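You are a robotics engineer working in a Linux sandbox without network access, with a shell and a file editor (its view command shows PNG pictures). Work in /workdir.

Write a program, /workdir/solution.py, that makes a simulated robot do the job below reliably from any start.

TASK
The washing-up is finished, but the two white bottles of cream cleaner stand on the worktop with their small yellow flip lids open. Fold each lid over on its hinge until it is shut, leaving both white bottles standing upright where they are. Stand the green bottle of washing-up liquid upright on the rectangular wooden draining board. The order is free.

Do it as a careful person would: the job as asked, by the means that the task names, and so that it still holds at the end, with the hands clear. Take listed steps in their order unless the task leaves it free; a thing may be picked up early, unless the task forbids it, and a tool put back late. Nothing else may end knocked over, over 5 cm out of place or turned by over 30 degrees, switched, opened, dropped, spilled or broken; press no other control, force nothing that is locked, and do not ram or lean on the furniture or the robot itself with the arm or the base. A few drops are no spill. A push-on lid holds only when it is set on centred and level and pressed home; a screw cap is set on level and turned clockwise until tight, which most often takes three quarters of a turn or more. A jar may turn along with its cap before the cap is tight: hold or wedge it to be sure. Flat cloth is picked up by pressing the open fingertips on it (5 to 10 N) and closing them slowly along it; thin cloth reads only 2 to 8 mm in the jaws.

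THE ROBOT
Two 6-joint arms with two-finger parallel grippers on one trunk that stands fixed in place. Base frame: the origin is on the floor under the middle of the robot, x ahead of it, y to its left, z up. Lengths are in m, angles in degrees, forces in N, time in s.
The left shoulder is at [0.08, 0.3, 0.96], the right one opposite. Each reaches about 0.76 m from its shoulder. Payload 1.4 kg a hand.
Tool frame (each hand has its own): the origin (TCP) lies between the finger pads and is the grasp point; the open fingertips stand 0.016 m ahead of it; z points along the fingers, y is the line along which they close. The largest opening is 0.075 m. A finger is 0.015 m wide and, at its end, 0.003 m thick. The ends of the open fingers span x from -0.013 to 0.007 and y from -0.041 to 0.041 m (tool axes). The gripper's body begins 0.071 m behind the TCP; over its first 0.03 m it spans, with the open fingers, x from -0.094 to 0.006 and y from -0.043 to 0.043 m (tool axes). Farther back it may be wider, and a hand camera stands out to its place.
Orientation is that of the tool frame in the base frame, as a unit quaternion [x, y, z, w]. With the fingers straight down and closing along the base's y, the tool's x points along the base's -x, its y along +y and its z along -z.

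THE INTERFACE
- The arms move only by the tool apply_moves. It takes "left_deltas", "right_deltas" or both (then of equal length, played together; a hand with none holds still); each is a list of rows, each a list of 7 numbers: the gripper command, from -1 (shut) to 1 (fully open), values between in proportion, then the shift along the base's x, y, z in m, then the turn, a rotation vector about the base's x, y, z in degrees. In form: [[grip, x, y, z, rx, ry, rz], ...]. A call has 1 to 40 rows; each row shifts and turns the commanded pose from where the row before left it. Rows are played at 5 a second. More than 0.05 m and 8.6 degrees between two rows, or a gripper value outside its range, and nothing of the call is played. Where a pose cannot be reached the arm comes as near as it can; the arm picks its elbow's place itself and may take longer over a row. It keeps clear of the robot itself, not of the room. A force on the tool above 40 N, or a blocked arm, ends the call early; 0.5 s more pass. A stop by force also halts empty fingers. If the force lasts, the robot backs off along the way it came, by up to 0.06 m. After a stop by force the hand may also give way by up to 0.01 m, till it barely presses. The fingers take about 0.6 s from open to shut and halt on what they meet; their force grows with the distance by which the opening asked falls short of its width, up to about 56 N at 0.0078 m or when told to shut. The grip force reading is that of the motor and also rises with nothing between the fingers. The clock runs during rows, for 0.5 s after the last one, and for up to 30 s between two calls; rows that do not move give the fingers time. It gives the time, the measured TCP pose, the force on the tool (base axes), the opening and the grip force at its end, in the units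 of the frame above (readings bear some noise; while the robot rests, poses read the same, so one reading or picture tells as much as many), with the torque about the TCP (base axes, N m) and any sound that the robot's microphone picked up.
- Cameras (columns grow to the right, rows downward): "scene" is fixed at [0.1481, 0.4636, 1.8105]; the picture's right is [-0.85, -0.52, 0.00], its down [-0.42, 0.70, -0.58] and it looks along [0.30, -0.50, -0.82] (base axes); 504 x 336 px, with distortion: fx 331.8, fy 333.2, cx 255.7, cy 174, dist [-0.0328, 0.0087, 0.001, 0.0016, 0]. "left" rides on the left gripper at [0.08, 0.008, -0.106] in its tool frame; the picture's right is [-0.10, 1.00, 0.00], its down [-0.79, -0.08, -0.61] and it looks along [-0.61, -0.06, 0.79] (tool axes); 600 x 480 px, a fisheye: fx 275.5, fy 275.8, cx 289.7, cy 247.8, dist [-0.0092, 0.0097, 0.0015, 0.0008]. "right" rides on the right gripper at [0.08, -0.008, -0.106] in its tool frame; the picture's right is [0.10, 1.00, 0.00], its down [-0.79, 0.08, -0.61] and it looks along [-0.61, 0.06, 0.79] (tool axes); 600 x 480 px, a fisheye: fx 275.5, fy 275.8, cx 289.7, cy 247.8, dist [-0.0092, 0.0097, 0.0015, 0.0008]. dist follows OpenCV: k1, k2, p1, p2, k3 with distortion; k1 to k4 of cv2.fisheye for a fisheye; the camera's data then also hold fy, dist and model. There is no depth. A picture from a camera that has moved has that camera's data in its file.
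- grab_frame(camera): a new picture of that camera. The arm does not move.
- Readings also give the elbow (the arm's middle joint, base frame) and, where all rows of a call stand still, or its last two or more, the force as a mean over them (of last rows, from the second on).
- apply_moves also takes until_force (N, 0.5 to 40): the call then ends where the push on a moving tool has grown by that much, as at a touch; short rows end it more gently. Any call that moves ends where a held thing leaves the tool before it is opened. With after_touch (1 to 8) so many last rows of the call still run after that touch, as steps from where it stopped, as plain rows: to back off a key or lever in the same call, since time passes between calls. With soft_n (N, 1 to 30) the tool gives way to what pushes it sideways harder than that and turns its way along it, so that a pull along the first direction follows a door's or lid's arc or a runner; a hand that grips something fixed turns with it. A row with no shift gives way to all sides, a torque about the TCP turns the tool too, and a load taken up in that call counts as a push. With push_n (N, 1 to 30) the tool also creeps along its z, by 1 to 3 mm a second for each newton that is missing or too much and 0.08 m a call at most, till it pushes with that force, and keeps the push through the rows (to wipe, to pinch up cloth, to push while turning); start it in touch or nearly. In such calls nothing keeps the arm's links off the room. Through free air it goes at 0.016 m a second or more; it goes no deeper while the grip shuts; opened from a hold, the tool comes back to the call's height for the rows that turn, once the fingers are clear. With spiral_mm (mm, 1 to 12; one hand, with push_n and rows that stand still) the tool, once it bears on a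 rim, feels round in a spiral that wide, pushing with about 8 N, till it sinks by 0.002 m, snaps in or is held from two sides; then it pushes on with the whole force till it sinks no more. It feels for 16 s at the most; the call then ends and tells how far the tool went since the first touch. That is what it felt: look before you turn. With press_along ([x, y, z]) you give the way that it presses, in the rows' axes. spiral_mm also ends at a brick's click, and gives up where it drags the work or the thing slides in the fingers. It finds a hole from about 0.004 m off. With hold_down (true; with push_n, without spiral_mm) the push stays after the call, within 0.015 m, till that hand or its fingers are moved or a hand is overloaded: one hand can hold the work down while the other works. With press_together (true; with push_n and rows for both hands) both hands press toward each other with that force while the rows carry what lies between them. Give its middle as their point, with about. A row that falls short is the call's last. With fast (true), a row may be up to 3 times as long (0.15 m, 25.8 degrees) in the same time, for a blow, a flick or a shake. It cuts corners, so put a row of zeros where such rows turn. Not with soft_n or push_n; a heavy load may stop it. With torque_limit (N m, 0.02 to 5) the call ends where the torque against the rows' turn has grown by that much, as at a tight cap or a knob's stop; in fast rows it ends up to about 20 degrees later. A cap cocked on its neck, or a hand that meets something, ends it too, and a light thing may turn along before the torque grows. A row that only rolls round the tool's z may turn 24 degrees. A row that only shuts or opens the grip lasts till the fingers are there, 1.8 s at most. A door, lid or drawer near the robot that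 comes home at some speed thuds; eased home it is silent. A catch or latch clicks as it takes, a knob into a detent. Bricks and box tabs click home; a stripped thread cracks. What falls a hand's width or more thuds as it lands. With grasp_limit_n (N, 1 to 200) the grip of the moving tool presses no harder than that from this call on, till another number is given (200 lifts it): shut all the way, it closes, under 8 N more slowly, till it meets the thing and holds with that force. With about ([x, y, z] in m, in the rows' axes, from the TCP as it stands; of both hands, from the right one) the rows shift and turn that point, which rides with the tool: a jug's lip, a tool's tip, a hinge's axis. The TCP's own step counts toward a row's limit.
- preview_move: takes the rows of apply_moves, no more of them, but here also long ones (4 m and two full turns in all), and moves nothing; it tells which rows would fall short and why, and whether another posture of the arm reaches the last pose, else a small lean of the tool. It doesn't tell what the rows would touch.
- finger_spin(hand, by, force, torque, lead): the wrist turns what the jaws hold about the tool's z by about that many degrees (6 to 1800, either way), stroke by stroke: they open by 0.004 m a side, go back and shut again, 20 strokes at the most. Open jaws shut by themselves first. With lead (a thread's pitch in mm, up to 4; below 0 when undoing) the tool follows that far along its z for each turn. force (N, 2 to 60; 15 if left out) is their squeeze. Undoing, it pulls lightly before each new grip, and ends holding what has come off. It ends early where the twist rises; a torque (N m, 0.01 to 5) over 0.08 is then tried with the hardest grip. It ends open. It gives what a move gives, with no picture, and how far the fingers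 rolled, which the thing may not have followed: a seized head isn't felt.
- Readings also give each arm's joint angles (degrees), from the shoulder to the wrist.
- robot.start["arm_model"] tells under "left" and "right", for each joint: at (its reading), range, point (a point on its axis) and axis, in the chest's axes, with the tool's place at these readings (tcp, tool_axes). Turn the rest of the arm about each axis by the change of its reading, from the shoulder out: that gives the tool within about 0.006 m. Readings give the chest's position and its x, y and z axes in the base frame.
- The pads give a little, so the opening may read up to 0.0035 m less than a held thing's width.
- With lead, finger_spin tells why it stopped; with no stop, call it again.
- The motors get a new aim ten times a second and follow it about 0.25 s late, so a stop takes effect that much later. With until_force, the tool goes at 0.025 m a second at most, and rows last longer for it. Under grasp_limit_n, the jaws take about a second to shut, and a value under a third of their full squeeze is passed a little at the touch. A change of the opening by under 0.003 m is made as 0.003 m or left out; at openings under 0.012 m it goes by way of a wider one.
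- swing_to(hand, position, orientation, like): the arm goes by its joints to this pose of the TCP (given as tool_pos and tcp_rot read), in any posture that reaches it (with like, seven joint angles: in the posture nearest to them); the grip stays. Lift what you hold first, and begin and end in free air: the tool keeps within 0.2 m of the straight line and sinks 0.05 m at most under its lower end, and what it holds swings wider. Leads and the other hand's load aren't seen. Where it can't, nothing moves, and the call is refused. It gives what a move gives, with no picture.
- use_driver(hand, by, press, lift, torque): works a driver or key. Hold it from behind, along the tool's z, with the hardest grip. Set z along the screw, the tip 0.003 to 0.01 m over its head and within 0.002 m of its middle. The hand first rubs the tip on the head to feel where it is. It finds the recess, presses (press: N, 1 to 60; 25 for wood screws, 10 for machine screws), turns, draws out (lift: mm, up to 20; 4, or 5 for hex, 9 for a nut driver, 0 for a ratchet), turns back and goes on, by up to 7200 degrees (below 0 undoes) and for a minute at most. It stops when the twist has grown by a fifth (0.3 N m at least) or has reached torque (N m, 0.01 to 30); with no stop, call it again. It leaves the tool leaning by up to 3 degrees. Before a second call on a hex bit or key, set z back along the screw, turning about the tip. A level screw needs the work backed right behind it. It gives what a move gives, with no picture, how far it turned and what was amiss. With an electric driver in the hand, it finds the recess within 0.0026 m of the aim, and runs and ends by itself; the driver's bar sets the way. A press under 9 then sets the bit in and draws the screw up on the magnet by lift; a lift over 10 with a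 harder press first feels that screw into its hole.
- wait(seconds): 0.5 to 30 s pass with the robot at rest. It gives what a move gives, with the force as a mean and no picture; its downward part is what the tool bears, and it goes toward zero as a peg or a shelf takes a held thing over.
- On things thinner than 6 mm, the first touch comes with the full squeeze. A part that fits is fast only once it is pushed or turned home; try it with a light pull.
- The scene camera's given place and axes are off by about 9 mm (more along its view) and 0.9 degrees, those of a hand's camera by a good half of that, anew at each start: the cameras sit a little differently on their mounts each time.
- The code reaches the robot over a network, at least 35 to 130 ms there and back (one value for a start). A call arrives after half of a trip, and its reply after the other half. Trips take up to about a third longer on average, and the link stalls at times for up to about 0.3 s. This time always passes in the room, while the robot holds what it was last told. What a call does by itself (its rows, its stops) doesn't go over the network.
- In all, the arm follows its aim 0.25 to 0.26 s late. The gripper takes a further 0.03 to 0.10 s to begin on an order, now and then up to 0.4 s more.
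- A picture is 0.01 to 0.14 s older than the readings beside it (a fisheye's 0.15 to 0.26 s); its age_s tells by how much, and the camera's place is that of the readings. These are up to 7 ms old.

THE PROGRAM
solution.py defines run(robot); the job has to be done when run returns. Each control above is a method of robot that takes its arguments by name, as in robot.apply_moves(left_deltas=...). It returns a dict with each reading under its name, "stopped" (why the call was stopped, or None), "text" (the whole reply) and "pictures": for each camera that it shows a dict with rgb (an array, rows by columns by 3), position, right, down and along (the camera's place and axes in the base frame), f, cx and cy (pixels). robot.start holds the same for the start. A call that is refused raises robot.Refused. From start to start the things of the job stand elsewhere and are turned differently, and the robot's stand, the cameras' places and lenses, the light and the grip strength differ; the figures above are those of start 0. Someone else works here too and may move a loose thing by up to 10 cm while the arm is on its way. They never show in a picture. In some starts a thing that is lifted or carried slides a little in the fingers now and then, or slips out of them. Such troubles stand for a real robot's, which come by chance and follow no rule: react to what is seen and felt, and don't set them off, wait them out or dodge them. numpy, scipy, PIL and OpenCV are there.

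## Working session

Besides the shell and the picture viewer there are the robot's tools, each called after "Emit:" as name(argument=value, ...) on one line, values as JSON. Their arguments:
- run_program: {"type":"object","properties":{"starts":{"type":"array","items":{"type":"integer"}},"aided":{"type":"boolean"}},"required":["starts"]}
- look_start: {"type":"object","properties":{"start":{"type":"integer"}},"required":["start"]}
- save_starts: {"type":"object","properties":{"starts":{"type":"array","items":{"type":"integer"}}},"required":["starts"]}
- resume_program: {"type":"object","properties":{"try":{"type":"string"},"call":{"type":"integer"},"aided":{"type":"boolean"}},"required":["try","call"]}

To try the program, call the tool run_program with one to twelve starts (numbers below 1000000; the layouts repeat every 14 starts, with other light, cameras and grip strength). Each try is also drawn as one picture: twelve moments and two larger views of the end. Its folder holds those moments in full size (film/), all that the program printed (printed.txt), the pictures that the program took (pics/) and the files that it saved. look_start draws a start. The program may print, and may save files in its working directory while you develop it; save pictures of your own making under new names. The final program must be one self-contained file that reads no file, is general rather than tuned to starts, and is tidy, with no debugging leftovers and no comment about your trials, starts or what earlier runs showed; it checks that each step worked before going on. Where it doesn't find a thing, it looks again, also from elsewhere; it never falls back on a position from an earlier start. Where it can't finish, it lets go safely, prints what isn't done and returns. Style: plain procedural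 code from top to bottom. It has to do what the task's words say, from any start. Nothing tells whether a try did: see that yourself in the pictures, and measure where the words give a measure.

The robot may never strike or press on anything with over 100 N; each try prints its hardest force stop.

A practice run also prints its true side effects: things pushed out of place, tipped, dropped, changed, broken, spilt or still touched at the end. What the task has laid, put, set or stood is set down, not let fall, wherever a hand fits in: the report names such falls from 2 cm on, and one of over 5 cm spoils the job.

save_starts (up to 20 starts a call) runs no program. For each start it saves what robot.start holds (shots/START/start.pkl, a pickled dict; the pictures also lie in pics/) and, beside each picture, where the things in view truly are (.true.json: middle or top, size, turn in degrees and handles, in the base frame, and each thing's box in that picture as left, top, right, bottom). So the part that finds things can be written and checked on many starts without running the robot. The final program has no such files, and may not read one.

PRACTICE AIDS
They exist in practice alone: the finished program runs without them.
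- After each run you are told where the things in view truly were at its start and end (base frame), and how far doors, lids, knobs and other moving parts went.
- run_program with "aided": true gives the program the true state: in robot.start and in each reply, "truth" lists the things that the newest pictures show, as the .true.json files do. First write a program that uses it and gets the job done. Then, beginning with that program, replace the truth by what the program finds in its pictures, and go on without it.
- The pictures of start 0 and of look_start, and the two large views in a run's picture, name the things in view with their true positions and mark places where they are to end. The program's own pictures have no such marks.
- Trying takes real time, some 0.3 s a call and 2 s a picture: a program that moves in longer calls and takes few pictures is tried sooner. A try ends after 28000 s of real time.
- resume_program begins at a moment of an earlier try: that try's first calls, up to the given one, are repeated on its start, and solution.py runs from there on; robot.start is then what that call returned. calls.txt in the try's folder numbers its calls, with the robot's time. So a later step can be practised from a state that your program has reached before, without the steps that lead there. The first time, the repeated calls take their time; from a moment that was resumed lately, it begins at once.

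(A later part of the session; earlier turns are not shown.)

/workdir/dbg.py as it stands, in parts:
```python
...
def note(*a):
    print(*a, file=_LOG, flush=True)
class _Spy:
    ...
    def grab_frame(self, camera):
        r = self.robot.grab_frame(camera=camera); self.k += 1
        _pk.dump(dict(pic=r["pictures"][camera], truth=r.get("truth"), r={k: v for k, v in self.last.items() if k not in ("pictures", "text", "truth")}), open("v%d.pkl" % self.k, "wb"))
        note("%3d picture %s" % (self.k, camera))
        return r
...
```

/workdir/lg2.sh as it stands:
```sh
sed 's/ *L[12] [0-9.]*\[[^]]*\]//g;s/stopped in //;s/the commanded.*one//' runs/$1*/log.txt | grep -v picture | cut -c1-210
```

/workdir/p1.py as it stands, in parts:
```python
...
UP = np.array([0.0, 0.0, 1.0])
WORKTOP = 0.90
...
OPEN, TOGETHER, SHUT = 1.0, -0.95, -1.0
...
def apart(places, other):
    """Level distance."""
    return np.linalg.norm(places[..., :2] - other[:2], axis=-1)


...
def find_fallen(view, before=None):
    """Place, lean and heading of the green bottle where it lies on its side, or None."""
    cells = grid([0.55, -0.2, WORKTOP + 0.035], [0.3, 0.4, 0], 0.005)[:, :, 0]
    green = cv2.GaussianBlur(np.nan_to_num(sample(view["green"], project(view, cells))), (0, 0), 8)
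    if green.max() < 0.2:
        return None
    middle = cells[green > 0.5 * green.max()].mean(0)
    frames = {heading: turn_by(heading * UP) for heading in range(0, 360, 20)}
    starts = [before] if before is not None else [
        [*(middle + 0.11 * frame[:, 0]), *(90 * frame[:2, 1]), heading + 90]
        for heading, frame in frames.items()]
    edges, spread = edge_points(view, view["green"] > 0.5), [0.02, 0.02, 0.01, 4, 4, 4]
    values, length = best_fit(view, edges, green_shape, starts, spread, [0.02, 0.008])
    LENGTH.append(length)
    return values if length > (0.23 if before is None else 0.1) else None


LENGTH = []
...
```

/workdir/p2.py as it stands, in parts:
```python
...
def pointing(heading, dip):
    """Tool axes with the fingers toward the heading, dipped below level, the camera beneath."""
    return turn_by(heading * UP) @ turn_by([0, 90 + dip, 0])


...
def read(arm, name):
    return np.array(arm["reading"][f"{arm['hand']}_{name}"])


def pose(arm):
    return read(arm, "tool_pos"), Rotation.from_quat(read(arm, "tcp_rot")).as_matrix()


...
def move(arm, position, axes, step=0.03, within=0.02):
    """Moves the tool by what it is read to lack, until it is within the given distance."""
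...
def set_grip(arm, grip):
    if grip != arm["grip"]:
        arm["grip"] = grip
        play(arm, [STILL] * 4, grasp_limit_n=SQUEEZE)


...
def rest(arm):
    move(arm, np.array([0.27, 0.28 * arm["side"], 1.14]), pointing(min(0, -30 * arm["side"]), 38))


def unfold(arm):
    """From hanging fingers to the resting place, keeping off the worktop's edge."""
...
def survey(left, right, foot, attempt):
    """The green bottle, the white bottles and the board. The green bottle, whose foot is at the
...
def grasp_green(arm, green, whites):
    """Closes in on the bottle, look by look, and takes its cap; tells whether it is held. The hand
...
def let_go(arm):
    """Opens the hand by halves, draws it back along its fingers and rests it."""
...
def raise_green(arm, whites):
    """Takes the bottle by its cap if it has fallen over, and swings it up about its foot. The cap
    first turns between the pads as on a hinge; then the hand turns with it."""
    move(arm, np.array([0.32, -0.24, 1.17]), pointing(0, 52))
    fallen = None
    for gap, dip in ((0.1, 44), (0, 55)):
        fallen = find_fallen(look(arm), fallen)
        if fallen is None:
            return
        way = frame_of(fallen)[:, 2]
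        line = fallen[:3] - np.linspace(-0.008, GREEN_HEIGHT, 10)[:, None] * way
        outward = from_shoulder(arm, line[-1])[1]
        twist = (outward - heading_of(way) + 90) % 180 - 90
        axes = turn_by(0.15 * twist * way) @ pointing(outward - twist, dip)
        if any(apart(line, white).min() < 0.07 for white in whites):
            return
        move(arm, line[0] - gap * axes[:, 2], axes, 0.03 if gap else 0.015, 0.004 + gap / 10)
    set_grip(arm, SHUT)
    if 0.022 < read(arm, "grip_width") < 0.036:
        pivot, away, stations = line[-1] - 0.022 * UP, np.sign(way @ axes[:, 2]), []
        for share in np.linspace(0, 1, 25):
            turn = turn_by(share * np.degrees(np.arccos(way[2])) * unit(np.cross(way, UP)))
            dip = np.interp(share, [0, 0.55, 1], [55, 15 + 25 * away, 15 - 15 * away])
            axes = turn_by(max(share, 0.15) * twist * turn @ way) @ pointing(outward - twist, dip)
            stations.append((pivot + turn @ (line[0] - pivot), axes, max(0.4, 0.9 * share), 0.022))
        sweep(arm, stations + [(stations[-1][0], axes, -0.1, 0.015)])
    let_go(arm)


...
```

```bash
cd /workdir && sh lg2.sh 048 | grep "g-1.00\|g0.10\|fallen\|whites\|^\[" | head -40
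```

```text
     find_whites [array([0.546, 0.144, 1.105]), array([ 0.53 , -0.048,  1.105])]
     find_fallen [  0.4269  -0.098    0.9373 -55.2472 -71.6926 226.6683]
     find_fallen [  0.4343  -0.0908   0.9235 -55.0979 -68.3723 224.0314]
 15 t65.2 r n4 g-1.00 d[0 0 0] r[0 0 0] -> [ 0.428  -0.0848  0.9272] y-48.6 d53.7 r-7.1 F[0 1 1] w0.0303/18 G [0.497, -0.147, 0.925] tilt 90 foot 0.899
 16 t69.2 r n30 g-1.00 d[ 176 -143  165] r[-25  -8  55] -> [ 0.4926 -0.1334  1.0837] y-18.0 d-7.1 r-16.8 F[2 2 0] w0.0081/0  row 14 (right hand): the held thing left the tool;  G [0.519, -0.151, 0.925] tilt 90 
 17 t70.8 r n4 g0.10 d[0 0 0] r[0 0 0] -> [ 0.4925 -0.1332  1.0836] y-18.0 d-7.1 r-16.8 F[0 0 0] w0.0414/0 G [0.519, -0.151, 0.925] tilt 90 foot 0.898
     find_whites [array([0.55 , 0.144, 1.105]), array([ 0.526, -0.056,  1.105])]
     find_fallen [  0.4306  -0.1171   0.9516 -38.1282 -78.5188 244.6404]
     find_fallen None
     find_whites [array([0.546, 0.144, 1.105]), array([ 0.526, -0.052,  1.105])]
     find_fallen [  0.4307  -0.1167   0.9504 -38.2134 -78.4706 243.975 ]
     find_fallen None
     find_whites [array([0.554, 0.144, 1.105]), array([ 0.534, -0.056,  1.105])]
     find_fallen [  0.4319  -0.1184   0.951  -38.493  -78.3816 243.7191]
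     find_fallen None
     find_whites [array([0.534, 0.136, 1.105]), array([ 0.514, -0.056,  1.105])]
     find_whites [array([0.542, 0.144, 1.105]), array([ 0.526, -0.052,  1.105])]
     find_fallen [  0.4289  -0.1175   0.9511 -38.0652 -78.3114 245.1668]
     find_fallen None
     find_whites [array([0.546, 0.144, 1.105]), array([ 0.526, -0.052,  1.105])]
     find_fallen [  0.4301  -0.1178   0.9519 -38.1996 -78.3428 244.4537]
     find_fallen [  0.4444  -0.1093   0.9302 -40.2326 -79.0836 243.9884]
100 t183.7 r n4 g-1.00 d[0 0 0] r[0 0 0] -> [ 0.4377 -0.1052  0.9327] y-35.3 d53.9 r-5.8 F[0 0 0] w0.0300/18 G [0.518, -0.154, 0.925] tilt 90 foot 0.898
101 t190.5 r n31 g-1.00 d[ 201 -103  169] r[-20 -15  43] -> [ 0.6356 -0.2081  1.108 ] y10.0 d30.8 r-0.4 F[-2  0  1] w0.0300/18 G [0.631, -0.206, 1.014] tilt 8 foot 0.899
102 t192.1 r n4 g0.10 d[0 0 0] r[0 0 0] -> [ 0.6372 -0.2079  1.1048] y10.1 d31.1 r-0.4 F[-6 -1 -2] w0.0411/0 G [0.624, -0.205, 1.014] tilt 5 foot 0.899
     find_whites [array([0.554, 0.156, 1.105]), array([ 0.534, -0.048,  1.105])]
121 t222.0 r n4 g-1.00 d[0 0 0] r[0 0 0] -> [ 0.6156 -0.2063  1.1058] y9.7 d0.8 r-1.2 F[-1  1  0] w0.0296/18 G [0.614, -0.205, 1.013] tilt 0 foot 0.9
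122 t226.6 r n20 g-1.00 d[119   0  14] r[ 0  1 -2] -> [ 0.7401 -0.2037  1.1271] y8.1 d-0.5 r-1.2 F[4 0 1] w0.0296/18 G [0.738, -0.203, 1.033] tilt 1 foot 0.92
123 t228.6 r n4 g0.10 d[0 0 0] r[0 0 0] -> [ 0.7399 -0.2033  1.1272] y8.4 d-0.6 r-1.3 F[-1  0 -1] w0.0414/0 G [0.737, -0.203, 1.033] tilt 0 foot 0.92
     find_whites [array([0.554, 0.152, 1.105]), array([ 0.534, -0.048,  1.105])]
[0.2899 0.1276 0.2693 0.0876 0.2687 0.0965 0.2711 0.0939 0.2648 0.0974 0.2672 0.1007]
```

```bash
cd /workdir
python3 - <<'EOF'
s=open('p2.py').read()
s=s.replace('''    for gap, dip in ((0.1, 44), (0, 55)):''','''    for gap, dip in ((0.1, 48), (0, 55)):''')
s=s.replace('''        move(arm, line[0] - gap * axes[:, 2], axes, 0.03 if gap else 0.015, 0.004 + gap / 10)''','''        above = line[0] + gap * (0.5 * UP - axes[:, 2])
        move(arm, above, axes, 0.03 if gap else 0.015, 0.004 + gap / 2)''')
open('p2.py','w').write(s)
s=open('p1.py').read()
s=s.replace("(0.23 if before is None else 0.1)","(0.22 if before is None else 0.07)")
open('p1.py','w').write(s)
EOF
cat > e21.py <<'EOF'


def run(robot):
    import os
    rng = np.random.default_rng(int.from_bytes(os.urandom(4), "big"))
    common = dict(robot=robot, reading=robot.start, grip=OPEN, mount_share=-1, clicked=False)
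    left, right = dict(common, hand="left", side=1), dict(common, hand="right", side=-1)
    unfold(right)
    unfold(left)
    def G():
        t = robot.grab_frame(camera="scene")["truth"] + robot.grab_frame(camera="right")["truth"]
        return next(([*x["centre"], x["yaw"], x["tilt"]] for x in t if x["name"] == "washing-up liquid"), None), t
    for cycle in range(3):
        green, whites, board = survey(left, right, WORKTOP, 0)
        if green is None:
            break
        truth = G()[1]
        fridge = next((x["centre"][1] for x in truth if "magnetic" in x["name"]), -0.7)
        edge = next((x["centre"][0] - 0.22 for x in truth if "top drawer" in x["name"]), 0.39)
        for _ in range(200):
            h = rng.uniform(-180, 180)
            way = pointing(h, 0)[:, 2]
            line = green[:3] + np.linspace(0.02, 0.27, 10)[:, None] * way
            if min(apart(line, w).min() for w in whites) > 0.09 and line[3, 0] > edge + 0.04 and line[-1, 1] > fridge + 0.01 and line[-1, 0] < 0.72:
                break
        else:
            break
        if not grasp_green(right, green, whites):
            break
        p, axes = pose(right)
        move(right, p + 0.09 * way - 0.02 * UP, axes, 0.015, 1)
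        set_grip(right, OPEN)
        move(right, pose(right)[0] + 0.07 * UP, axes, 0.03, 1)
        let_go(right)
        lying = G()[0]
        if lying is None or lying[2] < 0.5:
            note("RES gone", round(h))
            break
        if lying[4] < 45:
            continue
        for attempt in range(3):
            LENGTH.clear()
            raise_green(right, whites)
            rest(right)
            now = G()[0]
            note("RES", cycle, attempt, "h", round(h), lying, "->", now, np.round(LENGTH, 2))
            if now is None or now[4] < 45:
                break
        else:
            break
EOF
cat p1.py p2.py e21.py dbg.py > solution.py
```

```text
(no output)
```

Emit:
run_program(starts=[1,3,6,7,8,11], aided=true)

```text
start 1: the program ran to its end; ended at 123 s after 90 calls; force stops 0; side effects: none; picture: runs/049_start1/film.png
truly, at the start (base frame, m): cream cleaner flip lid middle [0.517, 0.17, 1.122], turned to 120.0 degrees (shut 0.0, open 150.0); second cream cleaner flip lid middle [0.497, -0.03, 1.122], turned to 120.0 degrees (shut 0.0, open 150.0); washing-up liquid middle [0.498, -0.241, 1.012], turned 124.0 degrees; draining board middle [0.75, -0.09, 0.91], turned -90.0 degrees; cream cleaner middle [0.55, 0.17, 1.003], turned 90.0 degrees; end top drawer middle [0.61, -0.277, 0.735], slid to 0.0 (shut 0.0, open 0.4); cream cleaner middle [0.53, -0.03, 1.003], turned 90.0 degrees; sink cupboard right door middle [0.423, 0.198, 0.481], turned to 0.0 degrees (shut 0.0, open 100.0)
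truly, at the end (base frame, m): cream cleaner flip lid middle [0.517, 0.17, 1.122], turned to 120.0 degrees (shut 0.0, open 150.0); second cream cleaner flip lid middle [0.497, -0.03, 1.122], turned to 120.0 degrees (shut 0.0, open 150.0); washing-up liquid middle [0.533, -0.305, 1.012], turned 102.0 degrees; draining board middle [0.75, -0.09, 0.91], turned -90.0 degrees; cream cleaner middle [0.55, 0.17, 1.003], turned 90.0 degrees; magnetic card middle [0.457, -0.598, 1.13], turned -180.0 degrees; cream cleaner middle [0.53, -0.03, 1.003], turned 90.0 degrees; magnetic note pad middle [0.476, -0.598, 1.291], turned -180.0 degrees; magnetic card middle [0.541, -0.598, 1.135], turned 180.0 degrees
truly, parts that move: cream cleaner flip lid turns from 0 (shut) to 150 (open) degrees: 120 at the start, 120 to 120 on the way, 120 at the end; second cream cleaner flip lid turns from 0 (shut) to 150 (open) degrees: 120 at the start, 120 to 120 on the way, 120 at the end; end top drawer slides from 0 (shut) to 400 (open) mm: 0 at the start, 0 to 0 on the way, 0 at the end; sink cupboard right door turns from 0 (shut) to 100 (open) degrees: 0 at the start, 0 to 0 on the way, 0 at the end; microwave timer turns from 0 (shut) to 280 (open) degrees: 0 at the start, 0 to 0 on the way, 0 at the end

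start 3: the program ran to its end; ended at 40 s after 30 calls; force stops 0; side effects: washing up liquid tipped; washing up liquid on the floor; picture: runs/049_start3/film.png
truly, at the start (base frame, m): cream cleaner flip lid middle [0.517, 0.264, 1.122], turned to 120.0 degrees (shut 0.0, open 150.0); second cream cleaner flip lid middle [0.497, 0.064, 1.122], turned to 120.0 degrees (shut 0.0, open 150.0); washing-up liquid middle [0.521, -0.265, 1.012], turned -9.0 degrees; draining board middle [0.75, 0.004, 0.91], turned -90.0 degrees; cream cleaner middle [0.55, 0.264, 1.003], turned 90.0 degrees; magnetic card middle [0.457, -0.398, 1.13], turned -180.0 degrees; cream cleaner middle [0.53, 0.064, 1.003], turned 90.0 degrees; magnetic card middle [0.541, -0.398, 1.135], turned 180.0 degrees; end top drawer middle [0.61, -0.077, 0.735], slid to 0.0 (shut 0.0, open 0.4); sink cupboard right door middle [0.423, 0.398, 0.481], turned to 0.0 degrees (shut 0.0, open 100.0)
truly, at the end (base frame, m): cream cleaner flip lid middle [0.517, 0.264, 1.122], turned to 120.0 degrees (shut 0.0, open 150.0); second cream cleaner flip lid middle [0.497, 0.064, 1.122], turned to 120.0 degrees (shut 0.0, open 150.0); washing-up liquid middle [0.234, -0.28, 0.025], turned 179.0 degrees; draining board middle [0.75, 0.004, 0.91], turned -90.0 degrees; magnetic card middle [0.457, -0.398, 1.13], turned -180.0 degrees; magnetic note pad middle [0.476, -0.398, 1.291], turned -180.0 degrees; magnetic card middle [0.541, -0.398, 1.135], turned 180.0 degrees; cream cleaner middle [0.55, 0.264, 1.003], turned 90.0 degrees; magnetic card middle [0.445, -0.398, 1.425], turned -180.0 degrees; cream cleaner middle [0.53, 0.064, 1.003], turned 90.0 degrees; magnetic landscape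 picture middle [0.618, -0.398, 1.274], turned -180.0 degrees; magnetic card middle [0.458, -0.398, 1.506], turned -180.0 degrees; magnetic card middle [0.702, -0.398, 1.121], turned 180.0 degrees
truly, parts that move: cream cleaner flip lid turns from 0 (shut) to 150 (open) degrees: 120 at the start, 120 to 120 on the way, 120 at the end; second cream cleaner flip lid turns from 0 (shut) to 150 (open) degrees: 120 at the start, 120 to 120 on the way, 120 at the end; end top drawer slides from 0 (shut) to 400 (open) mm: 0 at the start, 0 to 0 on the way, 0 at the end; sink cupboard right door turns from 0 (shut) to 100 (open) degrees: 0 at the start, 0 to 0 on the way, 0 at the end

start 6: the program ran to its end; ended at 213 s after 140 calls; force stops 0; side effects: washing up liquid tipped; cream cleaner tipped; washing up liquid on the floor; cream cleaner was pushed out of place; enamel jug was pushed out of place; wooden spatula was pushed out of place; picture: runs/049_start6/film.png
truly, at the start (base frame, m): cream cleaner flip lid middle [0.467, 0.093, 1.122], turned to 120.0 degrees (shut 0.0, open 150.0); second cream cleaner flip lid middle [0.447, -0.107, 1.122], turned to 120.0 degrees (shut 0.0, open 150.0); washing-up liquid middle [0.459, -0.332, 1.013], turned -36.0 degrees; draining board middle [0.7, -0.167, 0.91], turned -90.0 degrees; magnetic card middle [0.407, -0.448, 1.13], turned -180.0 degrees; magnetic card middle [0.491, -0.448, 1.135], turned 180.0 degrees; cream cleaner middle [0.48, -0.107, 1.003], turned 90.0 degrees; cream cleaner middle [0.5, 0.093, 1.003], turned 90.0 degrees; magnetic note pad middle [0.426, -0.448, 1.291], turned -180.0 degrees; magnetic card middle [0.652, -0.448, 1.121], turned 180.0 degrees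; magnetic landscape picture middle [0.568, -0.448, 1.274], turned -180.0 degrees; wooden spatula middle [0.652, -0.06, 1.056], turned 164.0 degrees; enamel jug middle [0.656, -0.087, 1.02], turned -148.0 degrees; pastry brush middle [0.701, -0.1, 1.05], turned -67.0 degrees; end top drawer middle [0.56, -0.127, 0.735], slid to 0.0 (shut 0.0, open 0.4); wooden spoon middle [0.705, -0.036, 1.06], turned 63.0 degrees
truly, at the end (base frame, m): cream cleaner flip lid middle [0.467, 0.093, 1.122], turned to 120.0 degrees (shut 0.0, open 150.0); second cream cleaner flip lid middle [0.609, 0.033, 0.944], turned to 85.1 degrees (shut 0.0, open 150.0); washing-up liquid middle [-0.076, -0.436, 0.025], turned 94.0 degrees; draining board middle [0.701, -0.167, 0.91], turned -90.0 degrees; magnetic card middle [0.407, -0.448, 1.13], turned -180.0 degrees; magnetic note pad middle [0.426, -0.448, 1.291], turned -180.0 degrees; magnetic card middle [0.491, -0.448, 1.135], turned 180.0 degrees; cream cleaner middle [0.5, 0.093, 1.003], turned 90.0 degrees; magnetic card middle [0.395, -0.448, 1.425], turned -180.0 degrees; magnetic landscape picture middle [0.568, -0.448, 1.274], turned -180.0 degrees; cream cleaner middle [0.514, -0.048, 0.923], turned 130.0 degrees; magnetic card middle [0.652, -0.448, 1.121], turned 180.0 degrees; magnetic card middle [0.408, -0.448, 1.506], turned -180.0 degrees
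truly, parts that move: cream cleaner flip lid turns from 0 (shut) to 150 (open) degrees: 120 at the start, 120 to 120 on the way, 120 at the end; second cream cleaner flip lid turns from 0 (shut) to 150 (open) degrees: 120 at the start, 85.1 to 150 on the way, 85.1 at the end; end top drawer slides from 0 (shut) to 400 (open) mm: 0 at the start, 0 to 0 on the way, 0 at the end; end middle drawer slides from 0 (shut) to 400 (open) mm: 0 at the start, 0 to 0 on the way, 0 at the end

start 7: the program ran to its end; ended at 59 s after 44 calls; force stops 0; side effects: washing up liquid tipped; picture: runs/049_start7/film.png
truly, at the start (base frame, m): cream cleaner flip lid middle [0.517, 0.21, 1.122], turned to 120.0 degrees (shut 0.0, open 150.0); second cream cleaner flip lid middle [0.497, 0.01, 1.122], turned to 120.0 degrees (shut 0.0, open 150.0); washing-up liquid middle [0.459, -0.127, 1.012], turned -64.0 degrees; draining board middle [0.75, -0.05, 0.91], turned -90.0 degrees; cream cleaner middle [0.55, 0.21, 1.003], turned 90.0 degrees; end top drawer middle [0.61, -0.277, 0.735], slid to 0.0 (shut 0.0, open 0.4); cream cleaner middle [0.53, 0.01, 1.003], turned 90.0 degrees; sink cupboard right door middle [0.423, 0.198, 0.481], turned to 0.0 degrees (shut 0.0, open 100.0)
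truly, at the end (base frame, m): cream cleaner flip lid middle [0.517, 0.21, 1.122], turned to 120.0 degrees (shut 0.0, open 150.0); second cream cleaner flip lid middle [0.496, 0.011, 1.122], turned to 120.0 degrees (shut 0.0, open 150.0); washing-up liquid middle [0.538, -0.072, 0.925], turned -50.0 degrees; draining board middle [0.751, -0.05, 0.91], turned -90.0 degrees; cream cleaner middle [0.55, 0.21, 1.003], turned 90.0 degrees; magnetic card middle [0.457, -0.598, 1.13], turned -180.0 degrees; cream cleaner middle [0.53, 0.011, 1.003], turned 90.0 degrees; magnetic note pad middle [0.476, -0.598, 1.291], turned -180.0 degrees; magnetic card middle [0.541, -0.598, 1.135], turned 180.0 degrees
truly, parts that move: cream cleaner flip lid turns from 0 (shut) to 150 (open) degrees: 120 at the start, 120 to 120 on the way, 120 at the end; second cream cleaner flip lid turns from 0 (shut) to 150 (open) degrees: 120 at the start, 120 to 120 on the way, 120 at the end; end top drawer slides from 0 (shut) to 400 (open) mm: 0 at the start, 0 to 0 on the way, 0 at the end; sink cupboard right door turns from 0 (shut) to 100 (open) degrees: 0 at the start, 0 to 0 on the way, 0 at the end; microwave timer turns from 0 (shut) to 280 (open) degrees: 0 at the start, 0 to 0 on the way, 0 at the end

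start 8: the program ran to its end; ended at 101 s after 79 calls; force stops 0; side effects: none; picture: runs/049_start8/film.png
truly, at the start (base frame, m): cream cleaner flip lid middle [0.5, 0.27, 1.122], turned to 120.0 degrees (shut 0.0, open 150.0); second cream cleaner flip lid middle [0.48, 0.07, 1.122], turned to 120.0 degrees (shut 0.0, open 150.0); washing-up liquid middle [0.405, -0.195, 1.012], turned -48.0 degrees; draining board middle [0.733, 0.01, 0.91], turned -90.0 degrees; magnetic card middle [0.491, -0.448, 1.135], turned 180.0 degrees; magnetic card middle [0.652, -0.448, 1.121], turned 180.0 degrees; magnetic landscape picture middle [0.568, -0.448, 1.274], turned -180.0 degrees; magnetic note pad middle [0.426, -0.448, 1.291], turned -180.0 degrees; cream cleaner middle [0.533, 0.27, 1.003], turned 90.0 degrees; end top drawer middle [0.56, -0.127, 0.735], slid to 0.0 (shut 0.0, open 0.4); magnetic card middle [0.781, -0.448, 1.222], turned -180.0 degrees; cream cleaner middle [0.513, 0.07, 1.003], turned 90.0 degrees; magnetic card middle [0.719, -0.448, 1.369], turned 180.0 degrees; magnetic card middle [0.395, -0.448, 1.425], turned -180.0 degrees; magnetic card middle [0.788, -0.448, 1.326], turned 180.0 degrees; pastry brush middle [0.734, 0.077, 1.05], turned -67.0 degrees
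truly, at the end (base frame, m): cream cleaner flip lid middle [0.5, 0.27, 1.122], turned to 120.0 degrees (shut 0.0, open 150.0); second cream cleaner flip lid middle [0.48, 0.07, 1.122], turned to 120.0 degrees (shut 0.0, open 150.0); washing-up liquid middle [0.479, -0.245, 1.013], turned -48.0 degrees; draining board middle [0.733, 0.01, 0.91], turned -90.0 degrees; magnetic card middle [0.407, -0.448, 1.13], turned -180.0 degrees; magnetic note pad middle [0.426, -0.448, 1.291], turned -180.0 degrees; magnetic card middle [0.491, -0.448, 1.135], turned 180.0 degrees; cream cleaner middle [0.533, 0.27, 1.003], turned 90.0 degrees; cream cleaner middle [0.513, 0.07, 1.003], turned 90.0 degrees; magnetic card middle [0.395, -0.448, 1.425], turned -180.0 degrees; magnetic landscape picture middle [0.568, -0.448, 1.274], turned -180.0 degrees; magnetic card middle [0.652, -0.448, 1.121], turned 180.0 degrees; magnetic card middle [0.408, -0.448, 1.506], turned -180.0 degrees
truly, parts that move: cream cleaner flip lid turns from 0 (shut) to 150 (open) degrees: 120 at the start, 120 to 120 on the way, 120 at the end; second cream cleaner flip lid turns from 0 (shut) to 150 (open) degrees: 120 at the start, 120 to 120 on the way, 120 at the end; end top drawer slides from 0 (shut) to 400 (open) mm: 0 at the start, 0 to 0 on the way, 0 at the end

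start 11: the program ran to its end; ended at 194 s after 132 calls; force stops 0; side effects: washing up liquid tipped; picture: runs/049_start11/film.png
truly, at the start (base frame, m): cream cleaner flip lid middle [0.517, 0.351, 1.122], turned to 120.0 degrees (shut 0.0, open 150.0); second cream cleaner flip lid middle [0.497, 0.151, 1.122], turned to 120.0 degrees (shut 0.0, open 150.0); washing-up liquid middle [0.497, -0.141, 1.012], turned 98.0 degrees; draining board middle [0.75, 0.091, 0.91], turned -90.0 degrees; cream cleaner middle [0.55, 0.351, 1.003], turned 90.0 degrees; cream cleaner middle [0.53, 0.151, 1.003], turned 90.0 degrees; magnetic card middle [0.457, -0.498, 1.13], turned -180.0 degrees; end top drawer middle [0.61, -0.177, 0.735], slid to 0.0 (shut 0.0, open 0.4); sink cupboard right door middle [0.423, 0.298, 0.481], turned to 0.0 degrees (shut 0.0, open 100.0); wooden spatula middle [0.702, 0.198, 1.056], turned 164.0 degrees
truly, at the end (base frame, m): cream cleaner flip lid middle [0.517, 0.351, 1.122], turned to 120.0 degrees (shut 0.0, open 150.0); second cream cleaner flip lid middle [0.497, 0.151, 1.122], turned to 120.0 degrees (shut 0.0, open 150.0); washing-up liquid middle [0.63, -0.194, 0.925], turned 117.0 degrees; draining board middle [0.75, 0.091, 0.91], turned -90.0 degrees; magnetic card middle [0.457, -0.498, 1.13], turned -180.0 degrees; cream cleaner middle [0.55, 0.351, 1.003], turned 90.0 degrees; cream cleaner middle [0.53, 0.151, 1.003], turned 90.0 degrees; magnetic note pad middle [0.476, -0.498, 1.291], turned -180.0 degrees; magnetic card middle [0.541, -0.498, 1.135], turned 180.0 degrees; magnetic card middle [0.445, -0.498, 1.425], turned -180.0 degrees; magnetic landscape picture middle [0.618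, -0.498, 1.274], turned -180.0 degrees
truly, parts that move: cream cleaner flip lid turns from 0 (shut) to 150 (open) degrees: 120 at the start, 120 to 120 on the way, 120 at the end; second cream cleaner flip lid turns from 0 (shut) to 150 (open) degrees: 120 at the start, 120 to 120 on the way, 120 at the end; end top drawer slides from 0 (shut) to 400 (open) mm: 0 at the start, 0 to 0 on the way, 0 at the end; sink cupboard right door turns from 0 (shut) to 100 (open) degrees: 0 at the start, 0 to 0 on the way, 0 at the end; worktop light switch turns from -10 (shut) to 10 (open) degrees: 10 at the start, 10 to 10 on the way, 10 at the end
```

```bash
cd /workdir && cp v038.py solution.py; for f in runs/049_*/log.txt; do echo $f; sed 's/ *L[12] [0-9.]*\[[^]]*\]//g;s/stopped in //;s/the commanded.*one//;s/(right hand): the//' $f | grep "^RES\| r n[23][0-9] g-1.00" | sed 's/ d\[.*-> \[/ [/' | cut -c1-190; done
```

```text
runs/049_start1/log.txt
 60 t87.5 r n31 g-1.00 [ 0.5386 -0.259   1.0962] y3.9 d31.9 r-0.1 F[-9 -2 -5] w0.0300/18 G [0.528, -0.255, 1.014] tilt 8 foot 0.898
RES 1 0 h -149 [0.432, -0.346, 0.925, 124.0, 90] -> [0.512, -0.251, 1.013, 98.0, 0] [0.32 0.16]
runs/049_start11/log.txt
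RES 2 0 h 43 [0.63, -0.194, 0.925, 117.0, 90] -> [0.63, -0.194, 0.925, 117.0, 90] [0.3  0.25]
RES 2 1 h 43 [0.63, -0.194, 0.925, 117.0, 90] -> [0.63, -0.194, 0.925, 117.0, 90] [0.3  0.24]
RES 2 2 h 43 [0.63, -0.194, 0.925, 117.0, 90] -> [0.63, -0.194, 0.925, 117.0, 90] [0.31 0.24]
runs/049_start3/log.txt
RES gone 162
runs/049_start6/log.txt
RES 1 0 h 46 [0.519, -0.147, 0.939, 138.0, 90] -> [0.549, -0.183, 0.93, -32.0, 87] [0.22 0.15]
 78 t122.2 r n31 g-1.00 [ 0.4787 -0.2872  1.119 ] y7.0 d-1.5 r0.7 F[0 0 5] w0.0294/17 G [0.468, -0.285, 1.014] tilt 7 foot 0.898
RES 1 1 h 46 [0.519, -0.147, 0.939, 138.0, 90] -> [0.455, -0.282, 1.013, -79.0, 0] [0.42 0.22]
RES 2 0 h -29 [0.545, -0.235, 0.932, -57.0, 86] -> [0.356, -0.327, 0.926, -62.0, 83] [0.36 0.21]
128 t202.4 r n31 g-1.00 [ 0.3992 -0.3049  1.0633] y6.4 d38.1 r-15.1 F[0 1 0] w0.0175/0  row 12  held thing left the tool;  thud G [0.02, -0.299, 0.148] tilt 62 foot 0.058
RES 2 1 h -29 [0.545, -0.235, 0.932, -57.0, 86] -> [-0.076, -0.436, 0.025, 94.0, 90] [0.24 0.2 ]
RES 2 2 h -29 [0.545, -0.235, 0.932, -57.0, 86] -> [-0.076, -0.436, 0.025, 94.0, 90] []
runs/049_start7/log.txt
RES 0 0 h 25 [0.538, -0.072, 0.925, -50.0, 90] -> [0.538, -0.072, 0.925, -50.0, 90] [0.39]
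RES 0 1 h 25 [0.538, -0.072, 0.925, -50.0, 90] -> [0.538, -0.072, 0.925, -50.0, 90] [0.39]
RES 0 2 h 25 [0.538, -0.072, 0.925, -50.0, 90] -> [0.538, -0.072, 0.925, -50.0, 90] [0.39]
runs/049_start8/log.txt
```

```bash
cd /workdir && cmp solution.py v038.py && echo "solution = v038"
python3 - <<'EOF'
import re
L=open('/workdir/runs/049_start6/log.txt').read().split('\n')
for l in L:
    k=re.match(r'\s*(\d+) t',l)
    if 'picture' in l or 'find_green' in l or 'find_board' in l or 'mount' in l: continue
    if k and not 36<=int(k.group(1))<=132: continue
    l2=re.search(r'L2 ([\d.]+\[[^]]*\])',l)
    s=re.sub(r' *L[12] [\d.]+\[[^]]*\]','',l); s=re.sub(r' d\[.*-> ',' ',s); s=s.replace('stopped in ','').replace('; the commanded pose is now the measured one','')
    print(s[:170], ('L2 '+l2.group(1)) if l2 else '')
EOF
```

```text
solution = v038
     find_whites [array([0.502, 0.104, 1.105]), array([ 0.486, -0.096,  1.105])] 
 36 t45.8 r n6 g1.00 [ 0.3093 -0.2003  1.2215] y5.5 d37.8 r0.1 F[ 0 -3 -5] w0.0748/0 G [0.478, -0.285, 1.013] tilt 0 foot 0.9 L2 120.0[0.46, -0.107, 1.107]
     find_whites [array([0.502, 0.104, 1.105]), array([ 0.49 , -0.092,  1.105])] 
 40 t51.5 r n6 g1.00 [ 0.3478 -0.283   1.1241] y3.6 d30.5 r0.9 F[3 1 5] w0.0748/0 G [0.478, -0.285, 1.013] tilt 0 foot 0.9 L2 120.0[0.46, -0.107, 1.107]
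 42 t54.3 r n6 g1.00 [ 0.4091 -0.2817  1.1061] y3.2 d-0.4 r0.3 F[0 0 3] w0.0748/0 G [0.478, -0.285, 1.013] tilt 0 foot 0.9 L2 120.0[0.46, -0.107, 1.107]
 44 t56.7 r n6 g1.00 [ 0.4747 -0.2841  1.0948] y2.0 d1.0 r0.3 F[-3  0  0] w0.0748/0 G [0.478, -0.285, 1.013] tilt 0 foot 0.9 L2 120.0[0.46, -0.107, 1.107]
 45 t57.7 r n2 g1.00 [ 0.4773 -0.2847  1.1051] y2.1 d-0.2 r-0.0 F[-3  1 -2] w0.0748/0 G [0.478, -0.285, 1.013] tilt 0 foot 0.9 L2 120.0[0.46, -0.107, 1.107]
 47 t62.8 r n4 g-1.00 [ 0.4778 -0.2853  1.1066] y2.1 d-0.5 r-0.2 F[-2  0  0] w0.0300/16 G [0.478, -0.285, 1.013] tilt 0 foot 0.9 L2 120.0[0.46, -0.107, 1.107]
 48 t65.5 r n8 g-1.00 [ 0.541  -0.2347  1.0976] y-0.2 d-2.3 r-3.0 F[-4 -3  0] w0.0316/22 G [0.514, -0.257, 1.013] tilt 23 foot 0.895 L2 120.0[0.46, -0.107, 1.107]
 49 t67.1 r n4 g1.00 [ 0.542  -0.2224  1.0903] y1.7 d-1.4 r-0.6 F[-1 -1  0] w0.0748/1 G [0.517, -0.237, 1.007] tilt 31 foot 0.897 L2 120.0[0.46, -0.107, 1.107]
 50 t68.5 r n4 g1.00 [ 0.5435 -0.2201  1.1509] y2.4 d0.8 r-0.3 F[ 1  0 -2] w0.0748/0 G [0.519, -0.148, 0.939] tilt 90 foot 0.894 L2 120.0[0.459, -0.104, 1.107]
 51 t70.7 r n8 g1.00 [ 0.34   -0.2296  1.1607] y2.6 d-0.2 r0.2 F[1 0 2] w0.0748/0 G [0.519, -0.147, 0.939] tilt 90 foot 0.894 L2 120.0[0.456, -0.103, 1.107]
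 52 t72.7 r n7 g1.00 [ 0.2686 -0.2795  1.1348] y-0.4 d38.6 r-0.1 F[-1  2 -3] w0.0748/0 G [0.519, -0.147, 0.939] tilt 90 foot 0.894 L2 120.0[0.456, -0.103, 1.107]
 55 t74.3 r n4 g1.00 [ 0.3198 -0.242   1.1706] y-0.1 d51.8 r-0.2 F[-2 -1 -4] w0.0748/0 G [0.519, -0.147, 0.939] tilt 90 foot 0.894 L2 120.0[0.456, -0.103, 1.107]
     find_fallen [  0.6229  -0.0861   0.911  -59.5455  62.5284 135.3854] 
 57 t79.6 r n12 g1.00 [ 0.5757 -0.1217  1.0346] y37.6 d48.0 r-4.8 F[-6 -1 -3] w0.0748/0 G [0.554, -0.186, 0.931] tilt 87 foot 0.894 L2 150.0[0.623, -0.048, 0.961]
     find_fallen [  0.6105  -0.0981   0.9297 -72.7855  51.3912 129.6566] 
 59 t82.2 r n9 g1.00 [ 0.6372 -0.096   0.9994] y38.2 d44.4 r-13.3 F[-5 -4  9] w0.0748/0 G [0.549, -0.183, 0.93] tilt 87 foot 0.899 L2 150.0[0.623, -0.048, 0.961]
 60 t84.5 r n6 g1.00 [ 0.6538 -0.0912  1.0025] y36.4 d41.8 r-15.7 F[-6 -3  0] w0.0748/0  row 6 (right hand): the arm was blocked (hand on something outside) G [0.549, -0. L2 111.0[0.623, -0.048, 0.961]
 61 t88.3 r n4 g-1.00 [ 0.6572 -0.0961  1.0058] y35.1 d41.3 r-15.4 F[ 1 -1  2] w0.0456/16 G [0.549, -0.183, 0.93] tilt 87 foot 0.899 L2 111.0[0.623, -0.048, 0.961]
 62 t89.7 r n4 g0.10 [ 0.6572 -0.0961  1.0058] y35.1 d41.3 r-15.4 F[0 0 2] w0.0456/17 G [0.549, -0.183, 0.93] tilt 87 foot 0.899 L2 111.0[0.623, -0.048, 0.961]
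 63 t91.3 r n4 g1.00 [ 0.6539 -0.0933  1.0011] y36.2 d42.2 r-15.1 F[-1 -1  0] w0.0748/0 G [0.549, -0.183, 0.93] tilt 87 foot 0.899 L2 111.0[0.623, -0.048, 0.961]
 64 t94.3 r n12 g1.00 [ 0.3998 -0.2736  0.9939] y37.6 d43.4 r-14.5 F[3 0 2] w0.0745/0 G [0.549, -0.183, 0.93] tilt 87 foot 0.899 L2 85.4[0.623, -0.048, 0.961]
 65 t96.7 r n9 g1.00 [ 0.269  -0.2798  1.1374] y0.2 d38.0 r-0.2 F[ 2 -2  0] w0.0745/0 G [0.549, -0.183, 0.93] tilt 87 foot 0.899 L2 85.4[0.623, -0.048, 0.961]
 66 t97.7 r n2 g1.00 [ 0.2695 -0.28    1.1395] y0.1 d38.2 r-0.1 F[ 0  1 -6] w0.0745/0 G [0.549, -0.183, 0.93] tilt 87 foot 0.899 L2 85.4[0.623, -0.048, 0.961]
RES 1 0 h 46 [0.519, -0.147, 0.939, 138.0, 90] -> [0.549, -0.183, 0.93, -32.0, 87] [0.22 0.15] 
 69 t99.3 r n4 g1.00 [ 0.3181 -0.2406  1.173 ] y-0.0 d51.5 r0.2 F[-2 -1 -7] w0.0745/0 G [0.549, -0.183, 0.93] tilt 87 foot 0.899 L2 85.4[0.623, -0.048, 0.961]
     find_fallen [  0.5887  -0.0994   0.9465 -75.1118  46.272  143.2436] 
 71 t104.6 r n11 g1.00 [ 0.5496 -0.1432  1.0719] y48.4 d47.1 r-8.6 F[-10  -2  -6] w0.0745/0 G [0.549, -0.183, 0.93] tilt 87 foot 0.899 L2 85.4[0.623, -0.048, 0.961]
     find_fallen [  0.601   -0.1055   0.9407 -75.1431  44.0032 150.7227] 
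 73 t107.6 r n11 g1.00 [ 0.6085 -0.1063  0.9686] y45.0 d51.6 r-10.2 F[-7 -4  3] w0.0745/0 G [0.548, -0.183, 0.93] tilt 87 foot 0.898 L2 85.4[0.621, -0.034, 0.96]
 74 t108.8 r n3 g1.00 [ 0.6119 -0.0995  0.9345] y46.0 d54.3 r-9.1 F[ 0 -2  3] w0.0745/0 G [0.548, -0.183, 0.93] tilt 87 foot 0.898 L2 85.1[0.6, 0.013, 0.943]
 75 t109.8 r n2 g1.00 [ 0.6114 -0.099   0.9347] y45.9 d53.8 r-9.4 F[7 1 5] w0.0748/1 G [0.548, -0.183, 0.93] tilt 87 foot 0.898 L2 85.1[0.594, 0.02, 0.942]
 76 t110.8 r n2 g1.00 [ 0.6067 -0.097   0.9356] y47.3 d54.0 r-8.8 F[ 3 -1  1] w0.0748/1 G [0.548, -0.183, 0.93] tilt 87 foot 0.898 L2 85.1[0.594, 0.02, 0.942]
 77 t115.4 r n4 g-1.00 [ 0.6005 -0.0943  0.9389] y49.1 d54.4 r-7.9 F[ 0 -2  3] w0.0294/17 G [0.547, -0.182, 0.93] tilt 87 foot 0.898 L2 85.1[0.594, 0.02, 0.942]
 78 t122.2 r n31 g-1.00 [ 0.4787 -0.2872  1.119 ] y7.0 d-1.5 r0.7 F[0 0 5] w0.0294/17 G [0.468, -0.285, 1.014] tilt 7 foot 0.898 L2 85.1[0.594, 0.02, 0.942]
 79 t123.8 r n4 g0.10 [ 0.4784 -0.287   1.1078] y7.1 d0.3 r1.1 F[0 1 2] w0.0413/0 G [0.456, -0.282, 1.013] tilt 1 foot 0.9 L2 85.1[0.594, 0.02, 0.942]
 80 t125.5 r n4 g1.00 [ 0.4782 -0.2874  1.1004] y6.9 d1.9 r1.2 F[0 0 2] w0.0751/0 G [0.455, -0.282, 1.013] tilt 0 foot 0.9 L2 85.1[0.594, 0.02, 0.942]
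 81 t127.3 r n6 g1.00 [ 0.3419 -0.3054  1.0979] y6.4 d2.0 r1.2 F[2 1 2] w0.0751/0 G [0.455, -0.282, 1.013] tilt 0 foot 0.9 L2 85.1[0.594, 0.02, 0.942]
 82 t129.3 r n7 g1.00 [ 0.2689 -0.2805  1.1333] y0.3 d38.8 r-0.0 F[ 0 -2 -3] w0.0751/0 G [0.455, -0.282, 1.013] tilt 0 foot 0.9 L2 85.1[0.594, 0.02, 0.942]
 83 t130.3 r n2 g1.00 [ 0.2701 -0.2798  1.1403] y0.3 d37.9 r0.2 F[-1 -3 -4] w0.0751/0 G [0.455, -0.282, 1.013] tilt 0 foot 0.9 L2 85.1[0.594, 0.02, 0.942]
RES 1 1 h 46 [0.519, -0.147, 0.939, 138.0, 90] -> [0.455, -0.282, 1.013, -79.0, 0] [0.42 0.22] 
 86 t131.5 r n2 g1.00 [ 0.2701 -0.2798  1.1404] y0.5 d37.9 r0.3 F[-1 -2 -3] w0.0751/0 G [0.455, -0.282, 1.013] tilt 0 foot 0.9 L2 85.1[0.594, 0.02, 0.942]
 90 t133.6 r n5 g1.00 [ 0.3097 -0.2004  1.2204] y4.4 d38.1 r-0.2 F[-1 -1 -6] w0.0751/0 G [0.455, -0.282, 1.013] tilt 0 foot 0.9 L2 85.1[0.594, 0.02, 0.942]
     find_whites [array([0.546, 0.168, 1.105]), array([0.498, 0.104, 1.105])] 
 94 t139.8 r n6 g1.00 [ 0.3198 -0.2805  1.1256] y3.6 d29.4 r-0.2 F[1 2 3] w0.0751/0 G [0.455, -0.282, 1.013] tilt 0 foot 0.9 L2 85.1[0.594, 0.02, 0.942]
 96 t142.6 r n6 g1.00 [ 0.3871 -0.2813  1.1091] y3.5 d-0.3 r-0.3 F[ 1 -1  3] w0.0751/0 G [0.455, -0.282, 1.013] tilt 0 foot 0.9 L2 85.1[0.594, 0.02, 0.942]
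 98 t145.3 r n6 g1.00 [ 0.4574 -0.2807  1.0973] y3.0 d0.9 r-0.4 F[ 0  0 -1] w0.0751/0 G [0.455, -0.282, 1.013] tilt 0 foot 0.9 L2 85.1[0.594, 0.02, 0.942]
 99 t146.3 r n2 g1.00 [ 0.4595 -0.2804  1.1078] y3.1 d-0.1 r-0.7 F[-2  0 -2] w0.0751/0 G [0.455, -0.282, 1.013] tilt 0 foot 0.9 L2 85.1[0.594, 0.02, 0.942]
101 t151.8 r n4 g-1.00 [ 0.4597 -0.2807  1.1092] y2.6 d-0.3 r-0.8 F[-2  0  0] w0.0294/17 G [0.455, -0.282, 1.013] tilt 0 foot 0.9 L2 85.1[0.594, 0.02, 0.942]
102 t153.9 r n8 g-1.00 [ 0.5378 -0.3138  1.1013] y4.4 d-2.5 r1.1 F[-3  3  0] w0.0297/19 G [0.501, -0.303, 1.013] tilt 23 foot 0.895 L2 85.1[0.594, 0.02, 0.942]
103 t155.8 r n4 g1.00 [ 0.5387 -0.3202  1.0959] y3.4 d-1.5 r-0.7 F[-3  1  0] w0.0745/0 G [0.545, -0.235, 0.932] tilt 86 foot 0.898 L2 85.1[0.594, 0.02, 0.942]
104 t157.2 r n4 g1.00 [ 0.5412 -0.3235  1.1527] y2.3 d1.3 r-0.6 F[ 2 -1 -2] w0.0745/0 G [0.545, -0.235, 0.932] tilt 86 foot 0.898 L2 85.1[0.594, 0.02, 0.942]
105 t159.3 r n8 g1.00 [ 0.3385 -0.3324  1.166 ] y1.8 d-0.1 r-1.1 F[1 1 2] w0.0745/0 G [0.545, -0.235, 0.932] tilt 86 foot 0.898 L2 85.1[0.594, 0.02, 0.942]
106 t161.3 r n7 g1.00 [ 0.2693 -0.281   1.1328] y0.4 d38.6 r-0.1 F[ 0 -2 -3] w0.0745/0 G [0.545, -0.235, 0.932] tilt 86 foot 0.898 L2 85.1[0.594, 0.02, 0.942]
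109 t162.9 r n4 g1.00 [ 0.32   -0.2384  1.1723] y0.1 d52.1 r0.2 F[-2 -2 -7] w0.0745/0 G [0.545, -0.235, 0.932] tilt 86 foot 0.898 L2 85.1[0.594, 0.02, 0.942]
     find_fallen [  0.6155  -0.1738   0.9465 -48.3211  70.651  124.9846] 
111 t167.7 r n10 g1.00 [ 0.5625 -0.2022  1.0751] y27.7 d47.5 r-5.2 F[-6 -1 -4] w0.0745/0 G [0.545, -0.235, 0.932] tilt 86 foot 0.898 L2 85.1[0.594, 0.02, 0.942]
     find_fallen [  0.6249  -0.1849   0.9418 -49.6863  71.0728 124.3754] 
113 t170.9 r n12 g1.00 [ 0.6336 -0.1809  0.9465] y27.8 d53.8 r-5.0 F[ 1 -1  1] w0.0745/0 G [0.545, -0.235, 0.932] tilt 86 foot 0.898 L2 85.1[0.594, 0.02, 0.942]
114 t176.2 r n4 g-1.00 [ 0.6346 -0.179   0.9469] y27.9 d53.8 r-5.1 F[-8 -3  0] w0.0173/16 G [0.544, -0.237, 0.931] tilt 87 foot 0.898 L2 85.1[0.594, 0.02, 0.942]
115 t178.2 r n4 g0.10 [ 0.6349 -0.1792  0.9471] y27.9 d53.8 r-5.0 F[5 0 2] w0.0413/0 G [0.544, -0.237, 0.931] tilt 87 foot 0.898 L2 85.1[0.594, 0.02, 0.942]
116 t180.3 r n4 g1.00 [ 0.6349 -0.1794  0.9471] y27.9 d53.8 r-5.0 F[0 0 0] w0.0751/0 G [0.544, -0.237, 0.931] tilt 87 foot 0.898 L2 85.1[0.594, 0.02, 0.942]
117 t183.1 r n11 g1.00 [ 0.3791 -0.3149  0.9401] y27.6 d53.8 r-5.4 F[5 0 0] w0.0751/0 G [0.36, -0.326, 0.926] tilt 85 foot 0.89 L2 85.1[0.594, 0.02, 0.942]
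118 t185.5 r n9 g1.00 [ 0.2634 -0.2834  1.1345] y0.8 d39.7 r0.6 F[ 1  0 -3] w0.0751/0 G [0.356, -0.327, 0.926] tilt 83 foot 0.885 L2 85.1[0.594, 0.02, 0.942]
119 t186.5 r n2 g1.00 [ 0.2673 -0.2792  1.1421] y0.4 d37.8 r0.1 F[ 1 -1  1] w0.0751/0 G [0.356, -0.327, 0.926] tilt 83 foot 0.885 L2 85.1[0.594, 0.02, 0.942]
RES 2 0 h -29 [0.545, -0.235, 0.932, -57.0, 86] -> [0.356, -0.327, 0.926, -62.0, 83] [0.36 0.21] 
122 t188.1 r n4 g1.00 [ 0.3218 -0.2408  1.1703] y-0.7 d51.7 r-0.4 F[-2 -1 -4] w0.0751/0 G [0.356, -0.327, 0.926] tilt 83 foot 0.885 L2 85.1[0.594, 0.02, 0.942]
     find_fallen [  0.4415  -0.2792   0.9359 -39.7986  79.6951 109.5602] 
124 t192.1 r n6 g1.00 [ 0.3845 -0.2973  1.0631] y18.3 d47.6 r-6.8 F[1 0 3] w0.0751/0 G [0.356, -0.327, 0.926] tilt 83 foot 0.885 L2 85.1[0.594, 0.02, 0.942]
     find_fallen [  0.4388  -0.2826   0.9416 -42.3059  72.0148 112.5999] 
126 t195.1 r n11 g1.00 [ 0.4465 -0.279   0.945 ] y20.0 d53.5 r-7.1 F[0 0 1] w0.0751/0 G [0.356, -0.327, 0.926] tilt 83 foot 0.885 L2 85.1[0.594, 0.02, 0.942]
127 t199.5 r n4 g-1.00 [ 0.4458 -0.279   0.9425] y19.7 d54.2 r-7.3 F[-2 -1 -1] w0.0294/16 G [0.356, -0.328, 0.926] tilt 83 foot 0.885 L2 85.1[0.594, 0.02, 0.942]
128 t202.4 r n31 g-1.00 [ 0.3992 -0.3049  1.0633] y6.4 d38.1 r-15.1 F[0 1 0] w0.0175/0  row 12 (right hand): the held thing left the tool thud G [0.02, -0.299, 0.148] til L2 85.1[0.594, 0.02, 0.942]
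129 t204.0 r n4 g0.10 [ 0.3992 -0.3048  1.0632] y6.4 d38.1 r-15.1 F[ 0  0 -1] w0.0416/0   thud, thud G [-0.075, -0.438, 0.025] tilt 90 foot 0.0 L2 85.1[0.594, 0.02, 0.942]
130 t205.6 r n4 g1.00 [ 0.3992 -0.3048  1.0632] y6.4 d38.1 r-15.1 F[ 0 -2  1] w0.0751/0 G [-0.076, -0.436, 0.025] tilt 90 foot -0.002 L2 85.1[0.594, 0.02, 0.942]
131 t206.8 r n3 g1.00 [ 0.3426 -0.3108  1.0657] y6.1 d37.5 r-15.2 F[ 1  3 -1] w0.0751/0 G [-0.076, -0.436, 0.025] tilt 90 foot -0.002 L2 85.1[0.594, 0.02, 0.942]
132 t208.4 r n5 g1.00 [ 0.2694 -0.2799  1.1352] y0.6 d38.4 r0.1 F[ 0 -2 -4] w0.0751/0 G [-0.076, -0.436, 0.025] tilt 90 foot -0.002 L2 85.1[0.594, 0.02, 0.942]
RES 2 1 h -29 [0.545, -0.235, 0.932, -57.0, 86] -> [-0.076, -0.436, 0.025, 94.0, 90] [0.24 0.2 ] 
     find_fallen None 
RES 2 2 h -29 [0.545, -0.235, 0.932, -57.0, 86] -> [-0.076, -0.436, 0.025, 94.0, 90] [] 
 
```

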